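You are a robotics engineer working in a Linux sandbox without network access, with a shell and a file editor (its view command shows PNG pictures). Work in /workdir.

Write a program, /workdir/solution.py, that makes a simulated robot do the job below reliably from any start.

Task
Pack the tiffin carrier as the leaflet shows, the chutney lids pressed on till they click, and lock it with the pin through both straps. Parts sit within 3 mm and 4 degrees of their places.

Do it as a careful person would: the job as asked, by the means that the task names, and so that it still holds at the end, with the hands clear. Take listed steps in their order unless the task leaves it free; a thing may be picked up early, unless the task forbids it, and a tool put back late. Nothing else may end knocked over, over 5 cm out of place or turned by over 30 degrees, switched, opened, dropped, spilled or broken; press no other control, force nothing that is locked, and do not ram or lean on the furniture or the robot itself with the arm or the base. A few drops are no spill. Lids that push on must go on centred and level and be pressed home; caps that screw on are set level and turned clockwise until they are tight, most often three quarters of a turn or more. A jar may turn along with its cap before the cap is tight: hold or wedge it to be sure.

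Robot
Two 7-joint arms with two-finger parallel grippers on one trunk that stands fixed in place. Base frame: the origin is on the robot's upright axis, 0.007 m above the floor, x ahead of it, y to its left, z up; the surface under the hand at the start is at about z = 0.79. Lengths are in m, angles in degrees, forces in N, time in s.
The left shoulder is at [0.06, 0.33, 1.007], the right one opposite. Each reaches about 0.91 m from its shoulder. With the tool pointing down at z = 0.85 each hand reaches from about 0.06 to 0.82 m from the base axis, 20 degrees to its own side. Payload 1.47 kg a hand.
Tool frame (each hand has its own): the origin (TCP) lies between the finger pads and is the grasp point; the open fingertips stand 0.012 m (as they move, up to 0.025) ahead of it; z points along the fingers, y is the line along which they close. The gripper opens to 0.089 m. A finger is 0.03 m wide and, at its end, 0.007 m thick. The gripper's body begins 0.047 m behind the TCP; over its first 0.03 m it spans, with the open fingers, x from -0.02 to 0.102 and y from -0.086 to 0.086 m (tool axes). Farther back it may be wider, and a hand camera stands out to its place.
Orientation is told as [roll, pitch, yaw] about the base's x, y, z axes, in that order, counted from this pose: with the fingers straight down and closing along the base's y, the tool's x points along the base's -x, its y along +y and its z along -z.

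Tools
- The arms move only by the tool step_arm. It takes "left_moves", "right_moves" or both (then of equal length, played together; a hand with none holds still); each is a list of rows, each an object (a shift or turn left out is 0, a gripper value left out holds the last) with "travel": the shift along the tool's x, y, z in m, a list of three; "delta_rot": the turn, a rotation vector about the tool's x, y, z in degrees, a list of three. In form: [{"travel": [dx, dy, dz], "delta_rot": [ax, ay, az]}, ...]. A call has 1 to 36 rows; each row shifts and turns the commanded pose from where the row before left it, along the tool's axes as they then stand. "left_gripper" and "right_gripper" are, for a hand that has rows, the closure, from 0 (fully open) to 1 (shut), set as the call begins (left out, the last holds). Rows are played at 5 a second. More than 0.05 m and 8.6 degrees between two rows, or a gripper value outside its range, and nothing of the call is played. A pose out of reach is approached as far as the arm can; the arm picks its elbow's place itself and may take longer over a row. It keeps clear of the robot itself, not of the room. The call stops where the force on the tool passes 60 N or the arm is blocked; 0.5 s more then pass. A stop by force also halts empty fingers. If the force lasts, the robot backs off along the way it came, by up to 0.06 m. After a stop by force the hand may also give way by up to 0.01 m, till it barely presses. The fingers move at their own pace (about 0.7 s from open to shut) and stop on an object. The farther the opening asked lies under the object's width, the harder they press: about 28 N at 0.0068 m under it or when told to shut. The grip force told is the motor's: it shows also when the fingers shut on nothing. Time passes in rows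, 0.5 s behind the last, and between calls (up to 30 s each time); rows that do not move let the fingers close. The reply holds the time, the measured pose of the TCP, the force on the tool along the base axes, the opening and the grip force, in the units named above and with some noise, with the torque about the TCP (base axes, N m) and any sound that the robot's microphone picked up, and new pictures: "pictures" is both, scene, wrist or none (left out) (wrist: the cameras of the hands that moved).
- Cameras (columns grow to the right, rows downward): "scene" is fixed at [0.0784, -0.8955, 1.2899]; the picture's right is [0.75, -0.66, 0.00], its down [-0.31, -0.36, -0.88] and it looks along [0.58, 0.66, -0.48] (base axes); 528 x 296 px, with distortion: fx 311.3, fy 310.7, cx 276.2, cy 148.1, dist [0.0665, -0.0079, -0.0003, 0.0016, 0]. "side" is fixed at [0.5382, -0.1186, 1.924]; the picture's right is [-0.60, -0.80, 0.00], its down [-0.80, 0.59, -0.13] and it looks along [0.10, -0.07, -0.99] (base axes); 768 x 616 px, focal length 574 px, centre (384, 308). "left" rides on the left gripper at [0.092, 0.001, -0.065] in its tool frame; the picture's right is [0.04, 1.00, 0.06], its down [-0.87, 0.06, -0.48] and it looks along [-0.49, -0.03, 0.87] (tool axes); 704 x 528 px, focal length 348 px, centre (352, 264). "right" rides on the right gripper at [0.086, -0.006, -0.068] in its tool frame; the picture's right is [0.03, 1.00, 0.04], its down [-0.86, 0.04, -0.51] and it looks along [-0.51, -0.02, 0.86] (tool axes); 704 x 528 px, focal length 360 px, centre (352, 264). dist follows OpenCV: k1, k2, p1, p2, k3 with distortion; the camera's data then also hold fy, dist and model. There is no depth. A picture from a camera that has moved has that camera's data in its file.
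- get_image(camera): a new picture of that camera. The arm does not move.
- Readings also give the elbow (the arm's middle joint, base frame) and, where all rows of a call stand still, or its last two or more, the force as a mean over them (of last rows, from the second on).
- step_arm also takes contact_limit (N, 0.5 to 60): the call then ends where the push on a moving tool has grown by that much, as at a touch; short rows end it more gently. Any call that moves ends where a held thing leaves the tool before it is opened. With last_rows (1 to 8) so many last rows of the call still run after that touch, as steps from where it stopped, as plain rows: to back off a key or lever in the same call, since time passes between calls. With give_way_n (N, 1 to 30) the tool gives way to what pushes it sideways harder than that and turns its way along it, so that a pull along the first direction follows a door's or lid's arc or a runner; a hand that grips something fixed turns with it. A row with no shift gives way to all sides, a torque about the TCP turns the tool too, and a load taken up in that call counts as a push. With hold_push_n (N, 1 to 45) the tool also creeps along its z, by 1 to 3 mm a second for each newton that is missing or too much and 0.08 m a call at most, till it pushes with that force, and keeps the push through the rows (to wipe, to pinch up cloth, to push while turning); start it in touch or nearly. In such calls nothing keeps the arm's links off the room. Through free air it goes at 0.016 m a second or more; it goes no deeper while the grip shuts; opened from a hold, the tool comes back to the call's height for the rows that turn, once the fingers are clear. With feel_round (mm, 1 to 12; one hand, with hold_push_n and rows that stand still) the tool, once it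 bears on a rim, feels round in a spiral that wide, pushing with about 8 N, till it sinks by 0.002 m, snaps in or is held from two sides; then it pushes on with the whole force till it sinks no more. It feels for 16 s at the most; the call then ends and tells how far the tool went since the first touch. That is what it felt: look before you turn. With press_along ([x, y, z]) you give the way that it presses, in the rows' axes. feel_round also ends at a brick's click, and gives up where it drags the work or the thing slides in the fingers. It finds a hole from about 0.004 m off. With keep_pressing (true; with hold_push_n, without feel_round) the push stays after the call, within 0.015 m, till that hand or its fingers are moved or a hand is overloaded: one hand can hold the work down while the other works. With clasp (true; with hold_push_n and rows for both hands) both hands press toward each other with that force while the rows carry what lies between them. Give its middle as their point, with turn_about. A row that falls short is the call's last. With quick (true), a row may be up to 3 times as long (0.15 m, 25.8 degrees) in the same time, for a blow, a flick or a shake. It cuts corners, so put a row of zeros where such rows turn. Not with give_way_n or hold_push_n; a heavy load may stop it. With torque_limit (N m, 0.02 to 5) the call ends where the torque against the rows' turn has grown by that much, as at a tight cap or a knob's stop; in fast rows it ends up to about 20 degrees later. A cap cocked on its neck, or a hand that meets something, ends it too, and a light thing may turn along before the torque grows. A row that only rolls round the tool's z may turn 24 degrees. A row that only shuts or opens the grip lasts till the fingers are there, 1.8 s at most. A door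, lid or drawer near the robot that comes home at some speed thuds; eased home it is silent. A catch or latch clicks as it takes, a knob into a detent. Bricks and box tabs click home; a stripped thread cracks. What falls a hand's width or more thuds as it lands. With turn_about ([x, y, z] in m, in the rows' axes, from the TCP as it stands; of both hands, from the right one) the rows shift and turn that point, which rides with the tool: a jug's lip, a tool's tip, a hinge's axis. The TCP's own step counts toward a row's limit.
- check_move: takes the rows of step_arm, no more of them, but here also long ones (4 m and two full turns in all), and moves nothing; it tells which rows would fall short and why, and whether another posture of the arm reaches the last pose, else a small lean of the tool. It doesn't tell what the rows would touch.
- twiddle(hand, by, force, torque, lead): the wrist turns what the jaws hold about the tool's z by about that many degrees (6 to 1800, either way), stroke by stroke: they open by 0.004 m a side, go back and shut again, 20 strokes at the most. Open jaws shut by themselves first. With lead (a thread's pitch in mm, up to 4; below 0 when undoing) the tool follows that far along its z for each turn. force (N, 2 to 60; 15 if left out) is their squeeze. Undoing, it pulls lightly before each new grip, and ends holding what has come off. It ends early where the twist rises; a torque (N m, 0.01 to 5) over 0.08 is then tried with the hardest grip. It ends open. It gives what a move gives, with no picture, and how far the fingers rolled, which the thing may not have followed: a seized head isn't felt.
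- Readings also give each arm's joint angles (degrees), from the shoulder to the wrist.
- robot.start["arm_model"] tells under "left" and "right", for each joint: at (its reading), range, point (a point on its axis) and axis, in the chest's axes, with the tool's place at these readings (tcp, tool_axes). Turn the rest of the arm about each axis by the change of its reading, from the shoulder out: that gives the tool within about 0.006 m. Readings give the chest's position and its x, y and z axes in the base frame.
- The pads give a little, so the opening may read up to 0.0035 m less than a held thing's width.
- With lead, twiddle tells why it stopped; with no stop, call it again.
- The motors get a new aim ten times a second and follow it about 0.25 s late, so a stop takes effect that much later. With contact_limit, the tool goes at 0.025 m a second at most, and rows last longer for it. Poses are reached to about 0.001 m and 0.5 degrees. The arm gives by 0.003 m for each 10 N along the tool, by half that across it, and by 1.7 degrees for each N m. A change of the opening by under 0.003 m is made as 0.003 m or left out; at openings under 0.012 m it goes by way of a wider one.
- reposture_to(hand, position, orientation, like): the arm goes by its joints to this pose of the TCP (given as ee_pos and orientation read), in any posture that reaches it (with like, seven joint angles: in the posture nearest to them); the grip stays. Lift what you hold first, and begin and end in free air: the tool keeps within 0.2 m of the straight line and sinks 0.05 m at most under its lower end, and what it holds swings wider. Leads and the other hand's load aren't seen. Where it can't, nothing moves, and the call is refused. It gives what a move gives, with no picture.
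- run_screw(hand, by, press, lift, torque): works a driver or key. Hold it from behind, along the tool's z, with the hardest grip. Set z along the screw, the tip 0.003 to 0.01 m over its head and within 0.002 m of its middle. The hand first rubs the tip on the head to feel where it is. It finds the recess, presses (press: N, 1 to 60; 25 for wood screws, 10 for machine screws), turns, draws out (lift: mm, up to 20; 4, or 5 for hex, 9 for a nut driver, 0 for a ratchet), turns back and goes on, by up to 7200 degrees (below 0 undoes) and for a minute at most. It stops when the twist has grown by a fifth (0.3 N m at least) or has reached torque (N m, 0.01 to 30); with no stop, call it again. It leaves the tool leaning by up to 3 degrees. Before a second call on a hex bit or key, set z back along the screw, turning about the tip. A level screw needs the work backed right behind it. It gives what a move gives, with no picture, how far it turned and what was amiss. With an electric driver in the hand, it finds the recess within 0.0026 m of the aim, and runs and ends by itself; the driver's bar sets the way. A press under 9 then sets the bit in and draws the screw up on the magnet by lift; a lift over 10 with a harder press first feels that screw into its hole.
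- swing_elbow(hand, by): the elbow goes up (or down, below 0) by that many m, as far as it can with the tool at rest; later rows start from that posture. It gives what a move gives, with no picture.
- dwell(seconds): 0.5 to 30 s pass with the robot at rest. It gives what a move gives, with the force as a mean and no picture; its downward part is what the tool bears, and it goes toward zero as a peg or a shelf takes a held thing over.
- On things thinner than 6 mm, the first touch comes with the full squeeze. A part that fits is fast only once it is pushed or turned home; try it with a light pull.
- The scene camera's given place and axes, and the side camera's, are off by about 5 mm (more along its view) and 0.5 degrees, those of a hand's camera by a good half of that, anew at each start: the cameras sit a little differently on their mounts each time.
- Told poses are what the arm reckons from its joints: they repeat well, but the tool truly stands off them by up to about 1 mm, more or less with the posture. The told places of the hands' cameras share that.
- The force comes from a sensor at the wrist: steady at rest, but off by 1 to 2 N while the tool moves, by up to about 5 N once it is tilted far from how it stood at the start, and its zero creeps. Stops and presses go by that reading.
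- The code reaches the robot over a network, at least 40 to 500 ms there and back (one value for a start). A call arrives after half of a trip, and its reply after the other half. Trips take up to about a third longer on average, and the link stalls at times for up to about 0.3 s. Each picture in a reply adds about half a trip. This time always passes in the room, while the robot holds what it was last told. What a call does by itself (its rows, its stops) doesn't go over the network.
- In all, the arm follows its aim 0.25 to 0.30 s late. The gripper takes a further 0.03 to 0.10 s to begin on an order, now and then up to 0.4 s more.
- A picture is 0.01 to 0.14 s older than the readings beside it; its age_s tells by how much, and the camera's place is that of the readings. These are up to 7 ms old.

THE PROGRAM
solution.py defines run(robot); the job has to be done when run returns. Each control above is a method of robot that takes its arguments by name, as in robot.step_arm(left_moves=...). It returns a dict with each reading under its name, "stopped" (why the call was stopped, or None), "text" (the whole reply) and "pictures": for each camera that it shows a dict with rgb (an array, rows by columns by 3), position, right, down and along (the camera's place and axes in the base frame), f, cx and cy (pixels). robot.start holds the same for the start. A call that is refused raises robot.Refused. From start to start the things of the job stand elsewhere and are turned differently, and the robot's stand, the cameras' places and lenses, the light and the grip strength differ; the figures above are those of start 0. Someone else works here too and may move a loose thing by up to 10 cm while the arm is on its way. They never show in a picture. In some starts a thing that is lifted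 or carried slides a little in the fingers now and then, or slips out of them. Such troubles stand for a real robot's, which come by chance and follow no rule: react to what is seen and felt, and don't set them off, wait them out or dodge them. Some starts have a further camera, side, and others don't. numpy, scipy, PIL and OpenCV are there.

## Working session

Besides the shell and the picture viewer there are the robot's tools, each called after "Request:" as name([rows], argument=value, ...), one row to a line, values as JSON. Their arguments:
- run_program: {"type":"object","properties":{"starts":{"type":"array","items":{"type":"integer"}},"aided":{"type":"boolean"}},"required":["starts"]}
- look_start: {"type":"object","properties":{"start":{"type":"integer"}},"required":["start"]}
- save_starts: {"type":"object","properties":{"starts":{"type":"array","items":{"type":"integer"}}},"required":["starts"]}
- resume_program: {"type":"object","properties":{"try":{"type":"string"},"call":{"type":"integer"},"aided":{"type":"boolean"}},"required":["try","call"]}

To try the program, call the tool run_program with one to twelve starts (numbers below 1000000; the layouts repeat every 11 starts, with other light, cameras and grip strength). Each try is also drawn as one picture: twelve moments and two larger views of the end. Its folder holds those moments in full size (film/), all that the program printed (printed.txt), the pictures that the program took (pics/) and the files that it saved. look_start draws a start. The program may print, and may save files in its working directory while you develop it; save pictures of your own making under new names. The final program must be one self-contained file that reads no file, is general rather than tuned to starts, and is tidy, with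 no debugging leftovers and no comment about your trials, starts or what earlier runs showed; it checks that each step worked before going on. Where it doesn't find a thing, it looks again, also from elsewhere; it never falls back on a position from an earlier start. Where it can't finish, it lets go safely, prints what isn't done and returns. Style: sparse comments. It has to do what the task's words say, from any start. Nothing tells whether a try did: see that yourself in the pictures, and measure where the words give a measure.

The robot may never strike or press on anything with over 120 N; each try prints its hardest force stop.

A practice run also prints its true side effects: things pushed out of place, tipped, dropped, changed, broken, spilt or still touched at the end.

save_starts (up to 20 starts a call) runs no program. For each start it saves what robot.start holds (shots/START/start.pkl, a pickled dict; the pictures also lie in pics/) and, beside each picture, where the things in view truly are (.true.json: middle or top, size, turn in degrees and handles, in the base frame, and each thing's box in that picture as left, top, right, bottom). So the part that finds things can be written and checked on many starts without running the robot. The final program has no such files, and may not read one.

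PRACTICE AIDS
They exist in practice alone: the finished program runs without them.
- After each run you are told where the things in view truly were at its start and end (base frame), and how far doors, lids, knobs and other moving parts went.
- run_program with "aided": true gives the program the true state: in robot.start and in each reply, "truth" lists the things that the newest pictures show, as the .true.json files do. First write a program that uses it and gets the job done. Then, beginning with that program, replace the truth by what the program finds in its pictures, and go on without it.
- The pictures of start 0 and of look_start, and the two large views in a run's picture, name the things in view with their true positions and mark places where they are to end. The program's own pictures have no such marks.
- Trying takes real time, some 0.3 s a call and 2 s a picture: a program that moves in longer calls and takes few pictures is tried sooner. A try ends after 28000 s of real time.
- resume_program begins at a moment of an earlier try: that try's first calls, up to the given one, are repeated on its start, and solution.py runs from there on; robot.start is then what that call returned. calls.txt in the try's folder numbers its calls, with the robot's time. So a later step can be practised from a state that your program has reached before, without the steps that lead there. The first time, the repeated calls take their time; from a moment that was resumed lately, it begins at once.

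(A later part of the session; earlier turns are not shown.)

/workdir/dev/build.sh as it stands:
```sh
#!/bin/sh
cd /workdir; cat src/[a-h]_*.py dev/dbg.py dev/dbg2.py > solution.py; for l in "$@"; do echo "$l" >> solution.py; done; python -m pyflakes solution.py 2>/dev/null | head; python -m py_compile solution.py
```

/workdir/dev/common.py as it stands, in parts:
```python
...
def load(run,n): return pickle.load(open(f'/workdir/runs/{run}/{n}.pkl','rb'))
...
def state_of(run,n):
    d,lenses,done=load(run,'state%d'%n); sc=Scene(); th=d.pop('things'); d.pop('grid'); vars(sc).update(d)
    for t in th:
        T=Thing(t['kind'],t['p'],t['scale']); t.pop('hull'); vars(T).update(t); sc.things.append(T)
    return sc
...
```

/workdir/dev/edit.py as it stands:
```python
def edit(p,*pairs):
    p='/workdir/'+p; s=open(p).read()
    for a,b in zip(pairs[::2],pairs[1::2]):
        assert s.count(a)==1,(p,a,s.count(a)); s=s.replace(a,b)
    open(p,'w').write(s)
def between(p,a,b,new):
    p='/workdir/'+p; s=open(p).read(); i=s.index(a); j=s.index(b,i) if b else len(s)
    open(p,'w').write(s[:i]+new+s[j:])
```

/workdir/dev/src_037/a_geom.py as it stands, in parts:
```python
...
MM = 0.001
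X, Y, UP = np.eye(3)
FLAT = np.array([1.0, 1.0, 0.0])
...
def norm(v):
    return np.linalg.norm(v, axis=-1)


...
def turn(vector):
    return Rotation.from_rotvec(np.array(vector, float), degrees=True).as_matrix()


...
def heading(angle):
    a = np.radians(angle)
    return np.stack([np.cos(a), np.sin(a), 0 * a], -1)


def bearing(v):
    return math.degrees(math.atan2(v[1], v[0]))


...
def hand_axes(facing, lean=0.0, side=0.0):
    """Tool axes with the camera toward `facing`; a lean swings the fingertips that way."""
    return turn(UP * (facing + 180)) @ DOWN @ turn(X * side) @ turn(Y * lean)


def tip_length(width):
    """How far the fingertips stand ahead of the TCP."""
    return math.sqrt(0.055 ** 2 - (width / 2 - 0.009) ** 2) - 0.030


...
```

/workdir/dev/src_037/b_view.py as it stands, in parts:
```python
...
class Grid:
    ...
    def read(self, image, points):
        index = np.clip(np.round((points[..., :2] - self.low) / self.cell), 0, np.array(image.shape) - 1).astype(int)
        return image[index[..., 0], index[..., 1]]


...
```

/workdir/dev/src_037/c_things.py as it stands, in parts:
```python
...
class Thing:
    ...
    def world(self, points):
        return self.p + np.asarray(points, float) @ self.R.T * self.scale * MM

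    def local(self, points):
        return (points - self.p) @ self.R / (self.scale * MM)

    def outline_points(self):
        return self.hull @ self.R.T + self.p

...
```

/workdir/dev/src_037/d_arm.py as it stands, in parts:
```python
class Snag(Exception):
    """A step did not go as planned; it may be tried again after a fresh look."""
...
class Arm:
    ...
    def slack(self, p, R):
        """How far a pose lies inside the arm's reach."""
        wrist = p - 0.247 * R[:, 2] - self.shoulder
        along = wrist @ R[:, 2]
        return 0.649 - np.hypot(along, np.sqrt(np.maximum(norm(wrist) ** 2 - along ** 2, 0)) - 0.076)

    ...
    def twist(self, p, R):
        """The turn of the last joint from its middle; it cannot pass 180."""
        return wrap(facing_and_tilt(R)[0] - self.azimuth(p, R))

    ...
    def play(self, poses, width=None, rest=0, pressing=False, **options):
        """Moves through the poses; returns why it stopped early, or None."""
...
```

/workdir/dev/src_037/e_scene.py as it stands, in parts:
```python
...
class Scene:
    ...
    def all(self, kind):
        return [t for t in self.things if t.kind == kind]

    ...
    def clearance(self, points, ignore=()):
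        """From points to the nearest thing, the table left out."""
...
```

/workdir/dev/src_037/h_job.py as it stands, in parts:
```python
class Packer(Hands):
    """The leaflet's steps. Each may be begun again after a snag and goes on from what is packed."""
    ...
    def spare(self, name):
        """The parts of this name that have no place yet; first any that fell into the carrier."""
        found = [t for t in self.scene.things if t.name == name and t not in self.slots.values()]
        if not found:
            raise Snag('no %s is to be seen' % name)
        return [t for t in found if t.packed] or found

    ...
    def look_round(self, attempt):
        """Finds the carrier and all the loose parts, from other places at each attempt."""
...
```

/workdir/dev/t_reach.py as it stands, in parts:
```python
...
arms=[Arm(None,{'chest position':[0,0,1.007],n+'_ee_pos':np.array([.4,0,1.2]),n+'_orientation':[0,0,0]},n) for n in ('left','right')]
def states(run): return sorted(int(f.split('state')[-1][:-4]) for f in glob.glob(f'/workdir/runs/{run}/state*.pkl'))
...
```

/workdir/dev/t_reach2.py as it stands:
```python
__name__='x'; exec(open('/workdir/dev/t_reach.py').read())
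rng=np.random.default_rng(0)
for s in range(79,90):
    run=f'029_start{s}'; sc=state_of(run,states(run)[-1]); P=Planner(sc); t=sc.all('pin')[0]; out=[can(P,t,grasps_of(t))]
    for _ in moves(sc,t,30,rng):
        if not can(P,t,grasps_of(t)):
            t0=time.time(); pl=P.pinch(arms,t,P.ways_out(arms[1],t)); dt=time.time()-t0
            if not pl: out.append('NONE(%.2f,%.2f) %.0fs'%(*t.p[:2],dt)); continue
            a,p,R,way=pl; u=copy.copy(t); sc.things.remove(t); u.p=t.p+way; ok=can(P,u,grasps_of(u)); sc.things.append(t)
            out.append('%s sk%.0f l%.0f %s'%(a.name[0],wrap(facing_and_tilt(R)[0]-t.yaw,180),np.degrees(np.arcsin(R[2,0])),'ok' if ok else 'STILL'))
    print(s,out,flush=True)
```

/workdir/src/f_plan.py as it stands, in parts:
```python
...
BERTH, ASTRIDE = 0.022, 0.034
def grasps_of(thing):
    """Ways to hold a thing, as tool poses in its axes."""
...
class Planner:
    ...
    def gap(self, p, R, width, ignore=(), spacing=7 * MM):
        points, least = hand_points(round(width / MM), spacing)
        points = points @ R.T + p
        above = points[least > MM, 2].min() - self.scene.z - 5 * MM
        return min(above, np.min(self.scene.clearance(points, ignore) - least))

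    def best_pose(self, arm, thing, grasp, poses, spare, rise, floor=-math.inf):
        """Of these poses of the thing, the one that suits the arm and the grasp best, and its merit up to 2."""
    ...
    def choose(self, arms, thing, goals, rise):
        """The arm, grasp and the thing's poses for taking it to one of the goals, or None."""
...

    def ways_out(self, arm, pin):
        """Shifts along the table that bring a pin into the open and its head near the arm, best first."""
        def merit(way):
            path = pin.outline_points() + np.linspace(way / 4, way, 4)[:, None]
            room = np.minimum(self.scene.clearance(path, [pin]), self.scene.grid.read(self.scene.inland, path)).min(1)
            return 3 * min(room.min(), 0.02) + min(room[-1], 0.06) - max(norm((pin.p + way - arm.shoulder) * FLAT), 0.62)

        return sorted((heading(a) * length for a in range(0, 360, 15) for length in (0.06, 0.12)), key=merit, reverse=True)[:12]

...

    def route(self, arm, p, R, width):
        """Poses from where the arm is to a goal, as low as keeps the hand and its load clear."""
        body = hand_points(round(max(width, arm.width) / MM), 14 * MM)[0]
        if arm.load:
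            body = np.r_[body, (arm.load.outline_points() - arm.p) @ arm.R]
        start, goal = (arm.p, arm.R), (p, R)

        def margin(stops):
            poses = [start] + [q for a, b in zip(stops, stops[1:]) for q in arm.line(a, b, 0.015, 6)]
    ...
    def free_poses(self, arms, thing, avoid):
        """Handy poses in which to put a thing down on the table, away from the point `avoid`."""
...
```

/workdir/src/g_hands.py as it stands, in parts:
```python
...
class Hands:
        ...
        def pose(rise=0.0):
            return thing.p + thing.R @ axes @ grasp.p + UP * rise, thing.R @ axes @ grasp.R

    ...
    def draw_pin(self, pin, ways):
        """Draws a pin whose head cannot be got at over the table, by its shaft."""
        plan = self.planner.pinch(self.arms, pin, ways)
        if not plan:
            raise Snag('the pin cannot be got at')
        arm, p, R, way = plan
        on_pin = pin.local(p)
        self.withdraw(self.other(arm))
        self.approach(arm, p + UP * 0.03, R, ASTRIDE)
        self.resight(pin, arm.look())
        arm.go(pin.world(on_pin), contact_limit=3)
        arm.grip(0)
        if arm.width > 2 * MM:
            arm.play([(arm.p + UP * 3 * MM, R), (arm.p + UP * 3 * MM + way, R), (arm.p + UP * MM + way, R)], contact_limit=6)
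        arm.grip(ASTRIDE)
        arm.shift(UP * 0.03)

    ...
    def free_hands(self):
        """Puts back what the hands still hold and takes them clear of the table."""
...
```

```bash
cd /workdir && cat > dev/hook_pin.py <<'E'
def shove(job):
    pin = job.spare('pin')[0]; a0 = bearing(pin.p - job.arms[1].shoulder)
    ways = [heading(a0 + a) * d for d in (.09, .07, .05) for a in (0, 20, -20, 40, -40)]
    ways = [w for w in ways if job.scene.clearance(pin.outline_points() + w, [pin]).min() > .012]
    job.draw_pin(pin, ways)
def tell(job):
    job.free_hands(); job.look_round(0); pin = job.spare('pin')[0]
    ok = any(job.planner.best_pose(a, pin, g, [(pin.p, pin.R)], 13, .02)[1] for g in grasps_of(pin) for a in job.arms)
    print('head', pin.p, 'yaw %.0f' % pin.yaw, 'graspable', ok); return pin
def early(robot):
    job = Packer(robot); tell(job)
    for k in range(2):
        try:
            shove(job); pin = tell(job)
            job.draw_pin(pin, job.planner.ways_out(job.arms[1], pin)); tell(job)
        except Snag as e:
            print('snag', e); tell(job)
E
dev/build.sh "$(cat dev/hook_pin.py)" "run = early"
```

```text
(no output)
```

Request:
run_program(starts=[2,13,4,7,10,6], aided=true)

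```text
start 2: the program ran to its end; ended at 417 s after 156 calls; force stops 0; side effects: none; picture: runs/038_start2/film.png
truly, at the start (base frame, m): tiffin frame middle [0.733, 0.103, 0.753], turned -94.0 degrees; tiffin tin middle [0.679, 0.257, 0.719], turned -177.0 degrees; tiffin tin middle [0.591, 0.018, 0.719], turned -178.0 degrees; idli middle [0.59, 0.466, 0.71], turned 164.0 degrees; idli middle [0.522, 0.495, 0.71], turned 107.0 degrees; idli middle [0.542, 0.437, 0.71], turned 75.0 degrees; mint chutney pot middle [0.721, -0.067, 0.709], turned -162.0 degrees; tomato chutney pot middle [0.704, -0.192, 0.709], turned -152.0 degrees; tiffin lid middle [0.55, 0.173, 0.72], turned -38.0 degrees; locking pin middle [0.811, -0.101, 0.702], turned -96.0 degrees; chutney pot lid middle [0.637, -0.116, 0.702], turned 174.0 degrees; chutney pot lid middle [0.634, -0.214, 0.702], turned -148.0 degrees; steel urad dal canister middle [0.682, -0.451, 0.765], turned -56.0 degrees; steel idli dish middle [0.564, 0.47, 0.706], turned 177.0 degrees; washing-up liquid middle [0.451, 0.629, 0.803], turned -46.0 degrees
truly, at the end (base frame, m): tiffin frame middle [0.733, 0.103, 0.753], turned -94.0 degrees; tiffin tin middle [0.679, 0.257, 0.719], turned -177.0 degrees; tiffin tin middle [0.591, 0.018, 0.719], turned -178.0 degrees; idli middle [0.59, 0.466, 0.71], turned 164.0 degrees; idli middle [0.522, 0.495, 0.71], turned 107.0 degrees; idli middle [0.542, 0.437, 0.71], turned 75.0 degrees; mint chutney pot middle [0.721, -0.067, 0.709], turned -162.0 degrees; tomato chutney pot middle [0.704, -0.192, 0.709], turned -152.0 degrees; tiffin lid middle [0.55, 0.173, 0.72], turned -38.0 degrees; locking pin middle [0.811, -0.238, 0.702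], turned -158.0 degrees; chutney pot lid middle [0.637, -0.116, 0.702], turned 174.0 degrees; chutney pot lid middle [0.634, -0.214, 0.702], turned -148.0 degrees
head [ 0.8045 -0.1751  0.7029] yaw -96 graspable True
head [ 0.848  -0.1443  0.7029] yaw -142 graspable False
head [ 0.7572 -0.22    0.7029] yaw -158 graspable True
head [ 0.8467 -0.2064  0.7029] yaw -158 graspable False
head [ 0.7427 -0.2661  0.7029] yaw -158 graspable True

start 13: the program ran to its end; ended at 345 s after 124 calls; force stops 0; side effects: none; picture: runs/038_start13/film.png
truly, at the start (base frame, m): tiffin frame middle [0.733, 0.103, 0.753], turned -94.0 degrees; tiffin tin middle [0.679, 0.257, 0.719], turned -177.0 degrees; tiffin tin middle [0.591, 0.018, 0.719], turned -178.0 degrees; idli middle [0.59, 0.466, 0.71], turned 164.0 degrees; idli middle [0.522, 0.495, 0.71], turned 107.0 degrees; idli middle [0.542, 0.437, 0.71], turned 75.0 degrees; mint chutney pot middle [0.721, -0.067, 0.709], turned -162.0 degrees; tomato chutney pot middle [0.704, -0.192, 0.709], turned -152.0 degrees; tiffin lid middle [0.55, 0.173, 0.72], turned -38.0 degrees; locking pin middle [0.811, -0.101, 0.702], turned -96.0 degrees; chutney pot lid middle [0.637, -0.116, 0.702], turned 174.0 degrees; chutney pot lid middle [0.634, -0.214, 0.702], turned -148.0 degrees; steel idli dish middle [0.564, 0.47, 0.706], turned 177.0 degrees; washing-up liquid middle [0.451, 0.629, 0.803], turned -46.0 degrees
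truly, at the end (base frame, m): tiffin frame middle [0.733, 0.103, 0.753], turned -94.0 degrees; tiffin tin middle [0.679, 0.257, 0.719], turned -177.0 degrees; tiffin tin middle [0.591, 0.018, 0.719], turned -178.0 degrees; idli middle [0.59, 0.466, 0.71], turned 164.0 degrees; idli middle [0.522, 0.495, 0.71], turned 107.0 degrees; idli middle [0.542, 0.437, 0.71], turned 75.0 degrees; mint chutney pot middle [0.721, -0.067, 0.709], turned -162.0 degrees; tomato chutney pot middle [0.639, -0.164, 0.709], turned -130.0 degrees; tiffin lid middle [0.55, 0.173, 0.72], turned -38.0 degrees; locking pin middle [0.759, -0.191, 0.702], turned -123.0 degrees; chutney pot lid middle [0.637, -0.116, 0.702], turned 174.0 degrees; chutney pot lid middle [0.634, -0.214, 0.702], turned -148.0 degrees
head [ 0.8042 -0.1755  0.7026] yaw -96 graspable True
snag the pin is not where it was
head [ 0.731  -0.1946  0.7026] yaw -107 graspable False
head [ 0.8025 -0.1692  0.7026] yaw -123 graspable False
head [ 0.718  -0.2538  0.7026] yaw -123 graspable True

start 4: the program ran to its end; ended at 413 s after 158 calls; force stops 0; side effects: none; picture: runs/038_start4/film.png
truly, at the start (base frame, m): tiffin frame middle [0.753, -0.176, 0.769], turned -128.0 degrees; tiffin tin middle [0.592, -0.011, 0.733], turned 169.0 degrees; tiffin tin middle [0.575, -0.238, 0.733], turned -175.0 degrees; idli middle [0.773, 0.207, 0.723], turned 17.0 degrees; idli middle [0.684, 0.241, 0.723], turned 97.0 degrees; idli middle [0.705, 0.183, 0.723], turned -104.0 degrees; mint chutney pot middle [0.61, -0.404, 0.722], turned 178.0 degrees; tomato chutney pot middle [0.627, -0.473, 0.722], turned 167.0 degrees; tiffin lid middle [0.76, 0.014, 0.734], turned -72.0 degrees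; locking pin middle [0.725, -0.43, 0.714], turned -58.0 degrees; chutney pot lid middle [0.477, -0.396, 0.714], turned 169.0 degrees; chutney pot lid middle [0.527, -0.483, 0.714], turned 166.0 degrees; cream cleaner middle [0.485, -0.674, 0.813], turned 62.0 degrees
truly, at the end (base frame, m): tiffin frame middle [0.753, -0.176, 0.769], turned -128.0 degrees; tiffin tin middle [0.592, -0.011, 0.733], turned 169.0 degrees; tiffin tin middle [0.575, -0.238, 0.733], turned -175.0 degrees; idli middle [0.773, 0.207, 0.723], turned 17.0 degrees; idli middle [0.684, 0.241, 0.723], turned 97.0 degrees; idli middle [0.705, 0.183, 0.723], turned -104.0 degrees; mint chutney pot middle [0.61, -0.404, 0.722], turned 178.0 degrees; tomato chutney pot middle [0.627, -0.473, 0.722], turned 167.0 degrees; tiffin lid middle [0.76, 0.014, 0.734], turned -72.0 degrees; locking pin middle [0.677, -0.408, 0.714], turned -57.0 degrees; chutney pot lid middle [0.477, -0.396, 0.714], turned 169.0 degrees; chutney pot lid middle [0.527, -0.483, 0.714], turned 166.0 degrees
head [ 0.7686 -0.4982  0.7152] yaw -58 graspable True
head [ 0.8568 -0.5188  0.7152] yaw -57 graspable False
head [ 0.7531 -0.4579  0.7152] yaw -57 graspable True
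head [ 0.8416 -0.4755  0.7152] yaw -57 graspable False
head [ 0.721  -0.4766  0.7152] yaw -57 graspable True

start 7: the program ran to its end; ended at 312 s after 122 calls; force stops 0; side effects: none; picture: runs/038_start7/film.png
truly, at the start (base frame, m): tiffin frame middle [0.767, -0.07, 0.815], turned -79.0 degrees; tiffin tin middle [0.74, 0.128, 0.78], turned -171.0 degrees; tiffin tin middle [0.604, -0.125, 0.78], turned -162.0 degrees; idli middle [0.683, 0.372, 0.771], turned 49.0 degrees; idli middle [0.64, 0.415, 0.771], turned -89.0 degrees; idli middle [0.62, 0.35, 0.771], turned 86.0 degrees; mint chutney pot middle [0.647, -0.303, 0.769], turned 175.0 degrees; tomato chutney pot middle [0.636, -0.237, 0.769], turned -175.0 degrees; tiffin lid middle [0.559, 0.03, 0.781], turned -95.0 degrees; locking pin middle [0.728, -0.267, 0.762], turned -62.0 degrees; chutney pot lid middle [0.536, -0.251, 0.762], turned -169.0 degrees; chutney pot lid middle [0.646, -0.368, 0.762], turned 149.0 degrees
truly, at the end (base frame, m): tiffin frame middle [0.767, -0.07, 0.815], turned -79.0 degrees; tiffin tin middle [0.74, 0.128, 0.78], turned -171.0 degrees; tiffin tin middle [0.604, -0.125, 0.78], turned -162.0 degrees; idli middle [0.683, 0.372, 0.771], turned 49.0 degrees; idli middle [0.64, 0.415, 0.771], turned -89.0 degrees; idli middle [0.62, 0.35, 0.771], turned 86.0 degrees; mint chutney pot middle [0.647, -0.303, 0.769], turned 175.0 degrees; tomato chutney pot middle [0.636, -0.237, 0.769], turned -175.0 degrees; tiffin lid middle [0.559, 0.03, 0.781], turned -95.0 degrees; locking pin middle [0.744, -0.203, 0.762], turned -62.0 degrees; chutney pot lid middle [0.536, -0.251, 0.762], turned -169.0 degrees; chutney pot lid middle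 [0.646, -0.368, 0.762], turned 149.0 degrees
head [ 0.765  -0.3361  0.7632] yaw -62 graspable True
head [ 0.849  -0.367   0.7632] yaw -62 graspable False
head [ 0.7912 -0.3511  0.7632] yaw -62 graspable True
snag the pin is not where it was
head [ 0.7813 -0.2718  0.7632] yaw -62 graspable True

start 10: the program ran to its end; ended at 378 s after 158 calls; force stops 0; side effects: none; picture: runs/038_start10/film.png
truly, at the start (base frame, m): tiffin frame middle [0.734, -0.198, 0.753], turned -102.0 degrees; tiffin tin middle [0.578, -0.077, 0.716], turned 156.0 degrees; tiffin tin middle [0.571, -0.25, 0.716], turned -173.0 degrees; idli middle [0.716, 0.253, 0.706], turned -74.0 degrees; idli middle [0.656, 0.265, 0.706], turned -41.0 degrees; idli middle [0.64, 0.199, 0.706], turned -3.0 degrees; mint chutney pot middle [0.641, -0.371, 0.704], turned 148.0 degrees; tomato chutney pot middle [0.616, -0.472, 0.704], turned 158.0 degrees; tiffin lid middle [0.746, -0.004, 0.717], turned -60.0 degrees; locking pin middle [0.727, -0.406, 0.697], turned -73.0 degrees; chutney pot lid middle [0.514, -0.345, 0.697], turned 151.0 degrees; chutney pot lid middle [0.494, -0.445, 0.697], turned 150.0 degrees; steel idli dish middle [0.677, 0.226, 0.702], turned 179.0 degrees
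truly, at the end (base frame, m): tiffin frame middle [0.734, -0.198, 0.753], turned -102.0 degrees; tiffin tin middle [0.578, -0.077, 0.716], turned 156.0 degrees; tiffin tin middle [0.571, -0.25, 0.716], turned -173.0 degrees; idli middle [0.716, 0.253, 0.706], turned -74.0 degrees; idli middle [0.656, 0.265, 0.706], turned -41.0 degrees; idli middle [0.64, 0.199, 0.706], turned -3.0 degrees; mint chutney pot middle [0.641, -0.371, 0.704], turned 148.0 degrees; tomato chutney pot middle [0.616, -0.472, 0.704], turned 158.0 degrees; tiffin lid middle [0.746, -0.004, 0.717], turned -60.0 degrees; locking pin middle [0.735, -0.381, 0.697], turned -56.0 degrees; chutney pot lid middle [0.514, -0.345, 0.697], turned 151.0 degrees; chutney pot lid middle [0.494, -0.445, 0.697], turned 150.0 degrees
head [ 0.7511 -0.4846  0.6972] yaw -73 graspable True
head [ 0.8569 -0.496   0.6972] yaw -57 graspable False
head [ 0.7526 -0.4361  0.6972] yaw -57 graspable True
head [ 0.8418 -0.4496  0.6972] yaw -56 graspable False
head [ 0.7813 -0.4503  0.6972] yaw -56 graspable True

start 6: the program ran to its end; ended at 383 s after 152 calls; force stops 0; side effects: none; picture: runs/038_start6/film.png
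truly, at the start (base frame, m): tiffin frame middle [0.755, -0.191, 0.753], turned -112.0 degrees; tiffin tin middle [0.596, 0.001, 0.72], turned 178.0 degrees; tiffin tin middle [0.57, -0.218, 0.72], turned -179.0 degrees; idli middle [0.693, 0.196, 0.711], turned 54.0 degrees; idli middle [0.643, 0.234, 0.711], turned 10.0 degrees; idli middle [0.612, 0.185, 0.711], turned 51.0 degrees; mint chutney pot middle [0.592, -0.477, 0.71], turned 156.0 degrees; tomato chutney pot middle [0.609, -0.349, 0.71], turned -174.0 degrees; tiffin lid middle [0.758, 0.026, 0.721], turned -88.0 degrees; locking pin middle [0.746, -0.346, 0.703], turned -117.0 degrees; chutney pot lid middle [0.504, -0.377, 0.703], turned 165.0 degrees; chutney pot lid middle [0.5, -0.483, 0.703], turned 150.0 degrees; steel idli dish middle [0.652, 0.2, 0.707], turned 160.0 degrees
truly, at the end (base frame, m): tiffin frame middle [0.755, -0.191, 0.753], turned -112.0 degrees; tiffin tin middle [0.596, 0.001, 0.72], turned 178.0 degrees; tiffin tin middle [0.57, -0.218, 0.72], turned -179.0 degrees; idli middle [0.693, 0.196, 0.711], turned 54.0 degrees; idli middle [0.643, 0.234, 0.711], turned 10.0 degrees; idli middle [0.612, 0.185, 0.711], turned 51.0 degrees; mint chutney pot middle [0.592, -0.477, 0.71], turned 156.0 degrees; tomato chutney pot middle [0.609, -0.349, 0.71], turned -174.0 degrees; tiffin lid middle [0.758, 0.026, 0.721], turned -88.0 degrees; locking pin middle [0.753, -0.448, 0.703], turned -134.0 degrees; chutney pot lid middle [0.504, -0.377, 0.703], turned 165.0 degrees; chutney pot lid middle [0.5, -0.483, 0.703], turned 150.0 degrees
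head [ 0.713  -0.4111  0.7039] yaw -117 graspable True
head [ 0.7883 -0.3606  0.7039] yaw -117 graspable True
head [ 0.7043 -0.4459  0.7039] yaw -117 graspable True
head [ 0.7674 -0.4813  0.7039] yaw -133 graspable True
snag the pin is not where it was
head [ 0.7025 -0.4995  0.7039] yaw -134 graspable True
```

```bash
cd /workdir && python - <<'E'
exec(open('/workdir/dev/common.py').read())
last=None
for f in sorted(glob.glob('runs/038_start13/v*.pkl')):
    T=pickle.load(open(f,'rb'))['truth']; c=[(u['name'][:7],u['centre'],u['yaw']) for u in T if u['name'].startswith(('tomato','locking'))]
    if len(c)==2 and c!=last: print(f[-8:],c); last=c
E
awk '/> draw_pin/{p=1} /> free_hands/{p=0} p' runs/038_start13/log.txt | cut -c1-220; echo; grep -h -B1 -A3 "n3 " runs/038_start{2,4,7,10,6}/log.txt | grep -E " 6 " | cut -c1-200
```

```text
v000.pkl [('tomato ', [0.704, -0.192, 0.709], -152.0), ('locking', [0.811, -0.101, 0.702], -96.0)]
v016.pkl [('tomato ', [0.701, -0.192, 0.709], -154.0), ('locking', [0.753, -0.124, 0.702], -107.0)]
v026.pkl [('tomato ', [0.639, -0.164, 0.709], -130.0), ('locking', [0.843, -0.107, 0.702], -123.0)]
v035.pkl [('tomato ', [0.639, -0.164, 0.709], -130.0), ('locking', [0.759, -0.191, 0.702], -123.0)]
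> draw_pin [41] pin ([0.0881 0.0183 0.    ] [0.0765 0.0473 0.    ] [ 0.0891 -0.0129 -0.    ])
  [42] t143 l n30 [0.3995 0.4588 1.2203] err [-0.5 -1.2  0.3] 0.5 F [-0.5  0.2  0.3] M [-0.01 -0.02  0.01] w 88.9/0.2 q7 35,-43,-30,110,-28,89,20   
  [43] UNWIND left 35
  [44] t151 r n26 [ 0.8034 -0.1366  0.7576] err [0.4 2.7 2.5] 0.2 F [ 0.5  0.3 -0.3] M [-0.03  0.   -0.03] w 33.9/0.0 q7 -7,63,30,80,23,3,-64   
  [45] look v016 right
    fit pin solid 0.00 moved [0. 0. 0.] [0. 0. 0.] TRUTH d [58.3 21.6 -0.6] tilt 1.0/1 v016
    fit pin solid 0.04 moved [-0.1  0.   0. ] [-0.  -0.   3.1] TRUTH d [65.7 15.4 -0.6] tilt 1.0/1 v016
< SNAG draw_pin the pin is not where it was
> draw_pin [66] pin ([0.0882 0.0178 0.    ] [0.0768 0.0469 0.    ] [ 0.089  -0.0134 -0.    ])
  [67] t209 r n25 [ 0.7495 -0.138   0.7567] err [ 2.4 -0.7  1.6] 0.4 F [ 0.5 -0.1 -0.2] M [-0.03  0.06  0.04] w 33.9/0.0 q7 8,52,4,85,73,30,-110   
  [68] look v025 right
    fit pin solid 0.96 moved [-0.6 -0.6  0. ] [ 0. -0. -0.] TRUTH d [-0.6  0.4 -0.6] tilt 1.0/1 v025
    fit pin solid 0.96 moved [-0.1 -0.1  0. ] [ 0. -0. -0.] TRUTH d [-0.6  0.4 -0.6] tilt 1.0/1 v025
  [69] t212 r n1 [ 0.7467 -0.1363  0.7253] err [0.1 0.1 0.2] 0.1 F [0.5 0.1 0.2] M [-0.04  0.08  0.04] w 33.9/0.0 q7 7,56,5,83,75,29,-113 3  
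  [70] t214 r n0 [ 0.7463 -0.1371  0.7256]  F [ 0.5 -0.   0.8] M [-0.03  0.04  0.03] w 6.6/22.0 q7 7,56,5,83,75,29,-114   
  [71] t219 r n3 [ 0.8347 -0.1189  0.7267] err [0.2 0.4 0.1] 0.2 F [ 0.3 -0.1 -0.3] M [0.   0.06 0.03] w 6.6/22.3 q7 10,77,-2,46,60,39,-90 6  
  [72] t220 r n0 [ 0.8347 -0.1189  0.7266]  F [ 0.4 -0.   0. ] M [-0.03  0.07  0.03] w 33.9/0.0 q7 10,77,-2,46,60,39,-90   
  [73] t222 r n1 [ 0.8343 -0.1195  0.7554] err [-0.3 -0.5 -1.2] 0.1 F [ 0.6 -0.1  0.1] M [-0.02  0.07  0.05] w 33.9/0.0 q7 11,72,-2,50,60,40,-89   
> draw_pin [95] pin ([-0.0849 -0.0849  0.    ] [-0.1039 -0.06    0.    ] [-0.06   -0.1039  0.    ])
  [96] t284 r n25 [ 0.8235 -0.134   0.7551] err [-1.2  1.5 -0.8] 0.4 F [ 0.6 -0.  -0.1] M [0.02 0.03 0.02] w 33.9/0.1 q7 10,71,-1,48,36,44,-70   
  [97] look v034 right
    fit pin solid 0.96 moved [-0.2 -0.2  0. ] [ 0.   0.  -0.1] TRUTH d [-0.3  0.4 -0.6] tilt 1.0/1 v034
    fit pin solid 0.96 moved [0.3 0.3 0. ] [ 0.   0.  -0.1] TRUTH d [-0.3  0.4 -0.6] tilt 1.0/1 v034
  [98] t287 r n1 [ 0.8247 -0.1334  0.7259] err [0.2 0.8 0. ] 0.1 F [ 0.3 -0.2  0. ] M [0.02 0.05 0.04] w 33.9/0.0 q7 10,76,-0,44,36,43,-70 3  
  [99] t289 r n0 [ 0.8247 -0.1334  0.7262]  F [ 0.2 -0.1  0.4] M [0.02 0.03 0.03] w 6.6/21.7 q7 10,76,-0,44,36,43,-70   
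  [100] t295 r n3 [ 0.7399 -0.2178  0.7271] err [ 0.1  0.5 -0.1] 0.3 F [ 0.1  0.  -0.5] M [-0.01  0.01  0.02] w 6.6/21.3 q7 1,52,5,86,47,29,-93 6  
  [101] t296 r n0 [ 0.7403 -0.2182  0.7271]  F [ 0.3 -0.2 -0.3] M [0.04 0.01 0.04] w 33.9/0.1 q7 1,52,5,86,47,29,-92   
  [102] t298 r n1 [ 0.7396 -0.2178  0.7561] err [-0.4  0.2 -1. ] 0.1 F [ 0.3 -0.1 -0.1] M [0.02 0.05 0.03] w 33.9/0.1 q7 2,49,4,88,46,31,-90   

  [48] t160 r n3 [ 0.8721 -0.1231  0.7282] err [-0.4  0.6 -0.5] 0.3 F [ 0.7  0.2 -0.3] M [-0.03  0.08  0.04] w 6.8/28.0 q7 4,84,21,41,17,20,-54 6  
  [76] t231 r n3 [ 0.7885 -0.2058  0.7258] err [-0.6 -0.1 -0.8] 0.1 F [ 1.   0.1 -0.2] M [0.   0.13 0.06] w 6.8/27.7 q7 -10,62,24,91,6,-13,-35 6  
  [104] t300 r n3 [ 0.8786 -0.193   0.7259] err [ 0.4 -0.2 -0.5] 0.2 F [0.6 0.1 0. ] M [-0.01  0.09  0.04] w 6.8/27.6 q7 5,78,11,53,24,8,-42 6  
  [133] t372 r n3 [ 0.7747 -0.2524  0.7257] err [-0.4  0.1 -0.5] 0.1 F [ 0.9  0.  -0.3] M [0.   0.13 0.07] w 6.8/27.9 q7 -18,61,31,96,13,-14,-48 6  
  [48] t153 r n3 [ 0.8204 -0.4628  0.7403] err [-0.2  0.3  0.9] 0.5 F [ 0.2 -0.1 -0.2] M [ 0.05  0.04 -0.02] w 7.1/27.9 q7 -6,69,2,54,-41,44,-101 6  
  [76] t225 r n3 [ 0.7136 -0.3981  0.74  ] err [0.3 0.1 0.5] 0.2 F [ 0.  -0.4 -0.1] M [0.08 0.03 0.01] w 7.1/28.1 q7 4,46,-6,94,-48,30,98 6  
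  [105] t294 r n3 [ 0.8079 -0.4238  0.7389] err [ 0.9 -0.6  0.1] 0.3 F [ 0.  -0.2 -0.2] M [0.04 0.03 0.  ] w 7.1/27.8 q7 2,70,-10,51,-9,49,-118 6  
  [134] t366 r n3 [ 0.6875 -0.4241  0.7388] err [-0.1 -0.8  0.3] 0.1 F [ 0.3 -0.1 -0.1] M [0.04 0.07 0.  ] w 7.1/27.9 q7 9,44,-16,100,-11,26,-115 6  
  [47] t147 r n3 [ 0.7814 -0.2399  0.7864] err [-0.3  0.1 -0.5] 0.2 F [-0.1  0.5 -0.4] M [-0.02  0.01  0.01] w 7.3/28.1 q7 1,65,24,52,-46,66,93 6  
  [75] t211 r n3 [ 0.7326 -0.2425  0.7865] err [-0.2  0.2 -0.2] 0.1 F [ 0.   0.6 -0.4] M [-0.02  0.02  0.01] w 7.3/27.6 q7 2,52,21,77,-58,60,110 6  
  [49] t146 r n3 [ 0.8169 -0.4342  0.721 ] err [-0.3 -0.2 -0.2] 0.3 F [ 0.4 -0.6 -1.1] M [0.07 0.04 0.02] w 7.6/27.9 q7 -8,71,11,53,-52,47,86 6  
  [77] t209 r n3 [ 0.7123 -0.3736  0.7213] err [0.4 0.  0.2] 0.2 F [ 0.6 -0.5 -1.1] M [0.05 0.08 0.  ] w 7.6/27.4 q7 2,49,-1,93,-55,32,104 6  
  [105] t272 r n3 [ 0.8046 -0.393   0.7201] err [ 0.2  0.7 -0.2] 0.1 F [ 0.5 -0.5 -1. ] M [0.07 0.06 0.01] w 7.6/27.7 q7 3,70,-7,53,-14,47,66 6  
  [134] t335 r n3 [ 0.7436 -0.3928  0.7196] err [ 0.4  0.2 -0.7] 0.3 F [ 0.5 -0.2 -1. ] M [ 0.04  0.08 -0.01] w 7.6/28.0 q7 -1,55,-2,80,-26,36,75 6  
  [47] t148 r n3 [ 0.8181 -0.3023  0.7279] err [-0.2  0.3 -0.5] 0.2 F [ 0.1 -0.2 -0.5] M [0.03 0.   0.  ] w 6.9/27.6 q7 -9,74,8,46,29,52,94 6  
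  [75] t217 r n3 [ 0.7339 -0.3875  0.7276] err [ 0.7 -0.2 -0.3] 0.2 F [ 0.   0.2 -0.7] M [ 0.   -0.01 -0.02] w 6.9/27.6 q7 -10,56,-4,78,48,49,71 6  
  [104] t282 r n3 [ 0.8114 -0.4334  0.729 ] err [0.  0.2 0.2] 0.3 F [ 0.   0.2 -0.6] M [-0.01 -0.03 -0.02] w 6.9/26.9 q7 -6,72,-19,51,59,54,-92 6  
```

```bash
cd /workdir && python - <<'E'
exec(open('dev/edit.py').read())
between('src/f_plan.py',"    def ways_out(","    def route(",
'''    def room_for(self, thing, points):
        """How far these points of a thing keep from the other things and from the table's edge."""
        return min(self.scene.clearance(points, [thing]).min(), self.scene.grid.read(self.scene.inland, points).min())

    def ways_out(self, arm, pin):
        """Shifts along the table that bring a pin into the open and its head near the arm, best first."""
        def merit(way):
            return min(self.room_for(pin, pin.outline_points() + way), 0.06) - max(norm((pin.p + way - arm.shoulder) * FLAT), 0.62)

        return sorted((heading(a) * length for a in range(0, 360, 15) for length in (0.06, 0.12)), key=merit, reverse=True)[:20]

    def pinch(self, arms, pin, ways):
        """An arm, a tool pose with the corners of the pads astride a pin's shaft, and the first way that it can go, or None."""
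        points, poses = pin.outline_points(), []
        for x, facing, skew, lean in itertools.product(range(-40, -141, -25), (180, 0), range(-45, 46, 15), (20, 32, 45, -20, -32)):
            spot, R = pin.world(X * x), hand_axes(pin.yaw + facing + skew, lean)
            p = spot * FLAT + UP * (self.scene.z + 0.7 * MM) - R @ [math.copysign(15 * MM, -R[2, 0]), 0, tip_length(ASTRIDE)]
            # Pads that stand askew to the pin swing it round as they close.
            swung = np.array([spot + (points - spot) @ turn(UP * a).T for a in np.linspace(0, skew, 6)])
            poses.append((abs(lean) + 2 * abs(skew) + abs(x + 65) / 2, p, R, swung))
        least = min(self.room_for(pin, points) - MM, 0.012)
        for way, (_, p, R, swung), arm in itertools.product(ways, sorted(poses, key=lambda pose: pose[0]), arms):
            path = [p + UP * 0.03, p, p + way / 2, p + way]
            if (all(arm.slack(q, R) > 8 * MM and abs(arm.twist(q, R)) < 158 for q in path)
                    and self.room_for(pin, np.r_[swung, np.linspace(swung[-1], swung[-1] + way, 9)]) > least
                    and all(self.gap(q, R, ASTRIDE, [pin]) > 0 for q in path)):
                return arm, p, R, way

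''')
edit('src/g_hands.py',
"""        if arm.width > 2 * MM:
            arm.play([(arm.p + UP * 3 * MM, R), (arm.p + UP * 3 * MM + way, R), (arm.p + UP * MM + way, R)], contact_limit=6)
""",
"""        if arm.width > 2 * MM:
            arm.play([(arm.p + step, R) for step in (UP * 3 * MM, UP * 3 * MM + way, UP * MM + way)], contact_limit=6)
""")
E
timeout 280 python dev/t_reach2.py
cat > dev/t_reach3.py <<'E'
__name__='x'; exec(open('/workdir/dev/t_reach.py').read())
rng=np.random.default_rng(1)
for s in (79,81,82,85,88):
    run=f'029_start{s}'; sc=state_of(run,states(run)[-1]); P=Planner(sc); t=sc.all('pin')[0]; out=collections.Counter(); fr=sc.all('frame')[0]; R0=t.R; bad=[]
    while sum(out.values())<40:
        t.p=np.r_[fr.p[:2]+[rng.uniform(-.1,.2),rng.uniform(-.3,.05)],t.p[2]]; t.R=turn(UP*rng.uniform(0,360))@R0; pts=t.outline_points()
        if not -.001<P.room_for(t,pts)<.04: continue
        if P.choose(arms,t,P.free_poses(arms,t,fr.p),.03): out['grasp']+=1; continue
        pl=P.pinch(arms,t,P.ways_out(arms[1],t)); out['pinch' if pl else 'none']+=1
        if not pl: bad.append((fr.local(t.p)[:2].round(),round(t.yaw)))
    print(s,dict(out),bad,flush=True)
E
timeout 280 python dev/t_reach3.py
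```

```text
79 [True, 'r sk-30 l45 ok', 'r sk-30 l45 ok', 'r sk-15 l45 ok', 'r sk-30 l32 ok', 'r sk-30 l45 ok', 'r sk-30 l45 ok', 'NONE(0.90,-0.18) 0s', 'r sk-45 l45 ok', 'r sk-30 l45 ok', 'r sk-30 l32 ok', 'NONE(0.88,-0.13) 0s', 'r sk-30 l32 ok', 'r sk-15 l45 ok']
80 [True]
81 [True, 'r sk0 l-20 ok', 'r sk0 l-20 ok', 'r sk0 l-20 ok', 'r sk0 l-20 ok', 'r sk0 l-20 ok', 'r sk0 l-20 ok', 'r sk0 l-32 ok', 'r sk0 l-20 ok', 'r sk0 l-20 ok', 'r sk0 l-20 ok', 'r sk0 l-20 ok', 'r sk0 l-20 ok', 'r sk0 l-20 ok']
82 [True]
83 [True]
84 [True, 'r sk-0 l-20 ok', 'r sk-0 l-20 ok', 'r sk-0 l-20 ok', 'r sk-0 l-20 ok']
85 [True]
86 [True]
87 [True, 'r sk0 l-32 ok', 'r sk0 l-32 ok']
88 [True]
89 [True]
79 {'grasp': 32, 'none': 2, 'pinch': 6} [(array([ 75., -35.]), -166), (array([-37., -76.]), 99)]
81 {'grasp': 26, 'pinch': 13, 'none': 1} [(array([ -4., 103.]), 40)]
82 {'pinch': 12, 'grasp': 27, 'none': 1} [(array([ 60., 184.]), 132)]
85 {'pinch': 7, 'grasp': 33} []
88 {'pinch': 9, 'grasp': 31} []
```

```bash
cd /workdir && cat > dev/hook_pin2.py <<'E'
_lock = Packer.lock; _shoved = []
def _hlock(self):
    if not _shoved:
        shove(self); _shoved.append(1); raise Snag('TEST: pin put far out')
    pin = self.spare('pin')[0]; print('head', pin.p, 'yaw %.0f' % pin.yaw)
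    _lock(self)
Packer.lock = _hlock
E
dev/build.sh "$(cat dev/hook_pin.py)" "$(cat dev/hook_pin2.py)" "MOST_SNAGS = 9"
```

```text
(no output)
```

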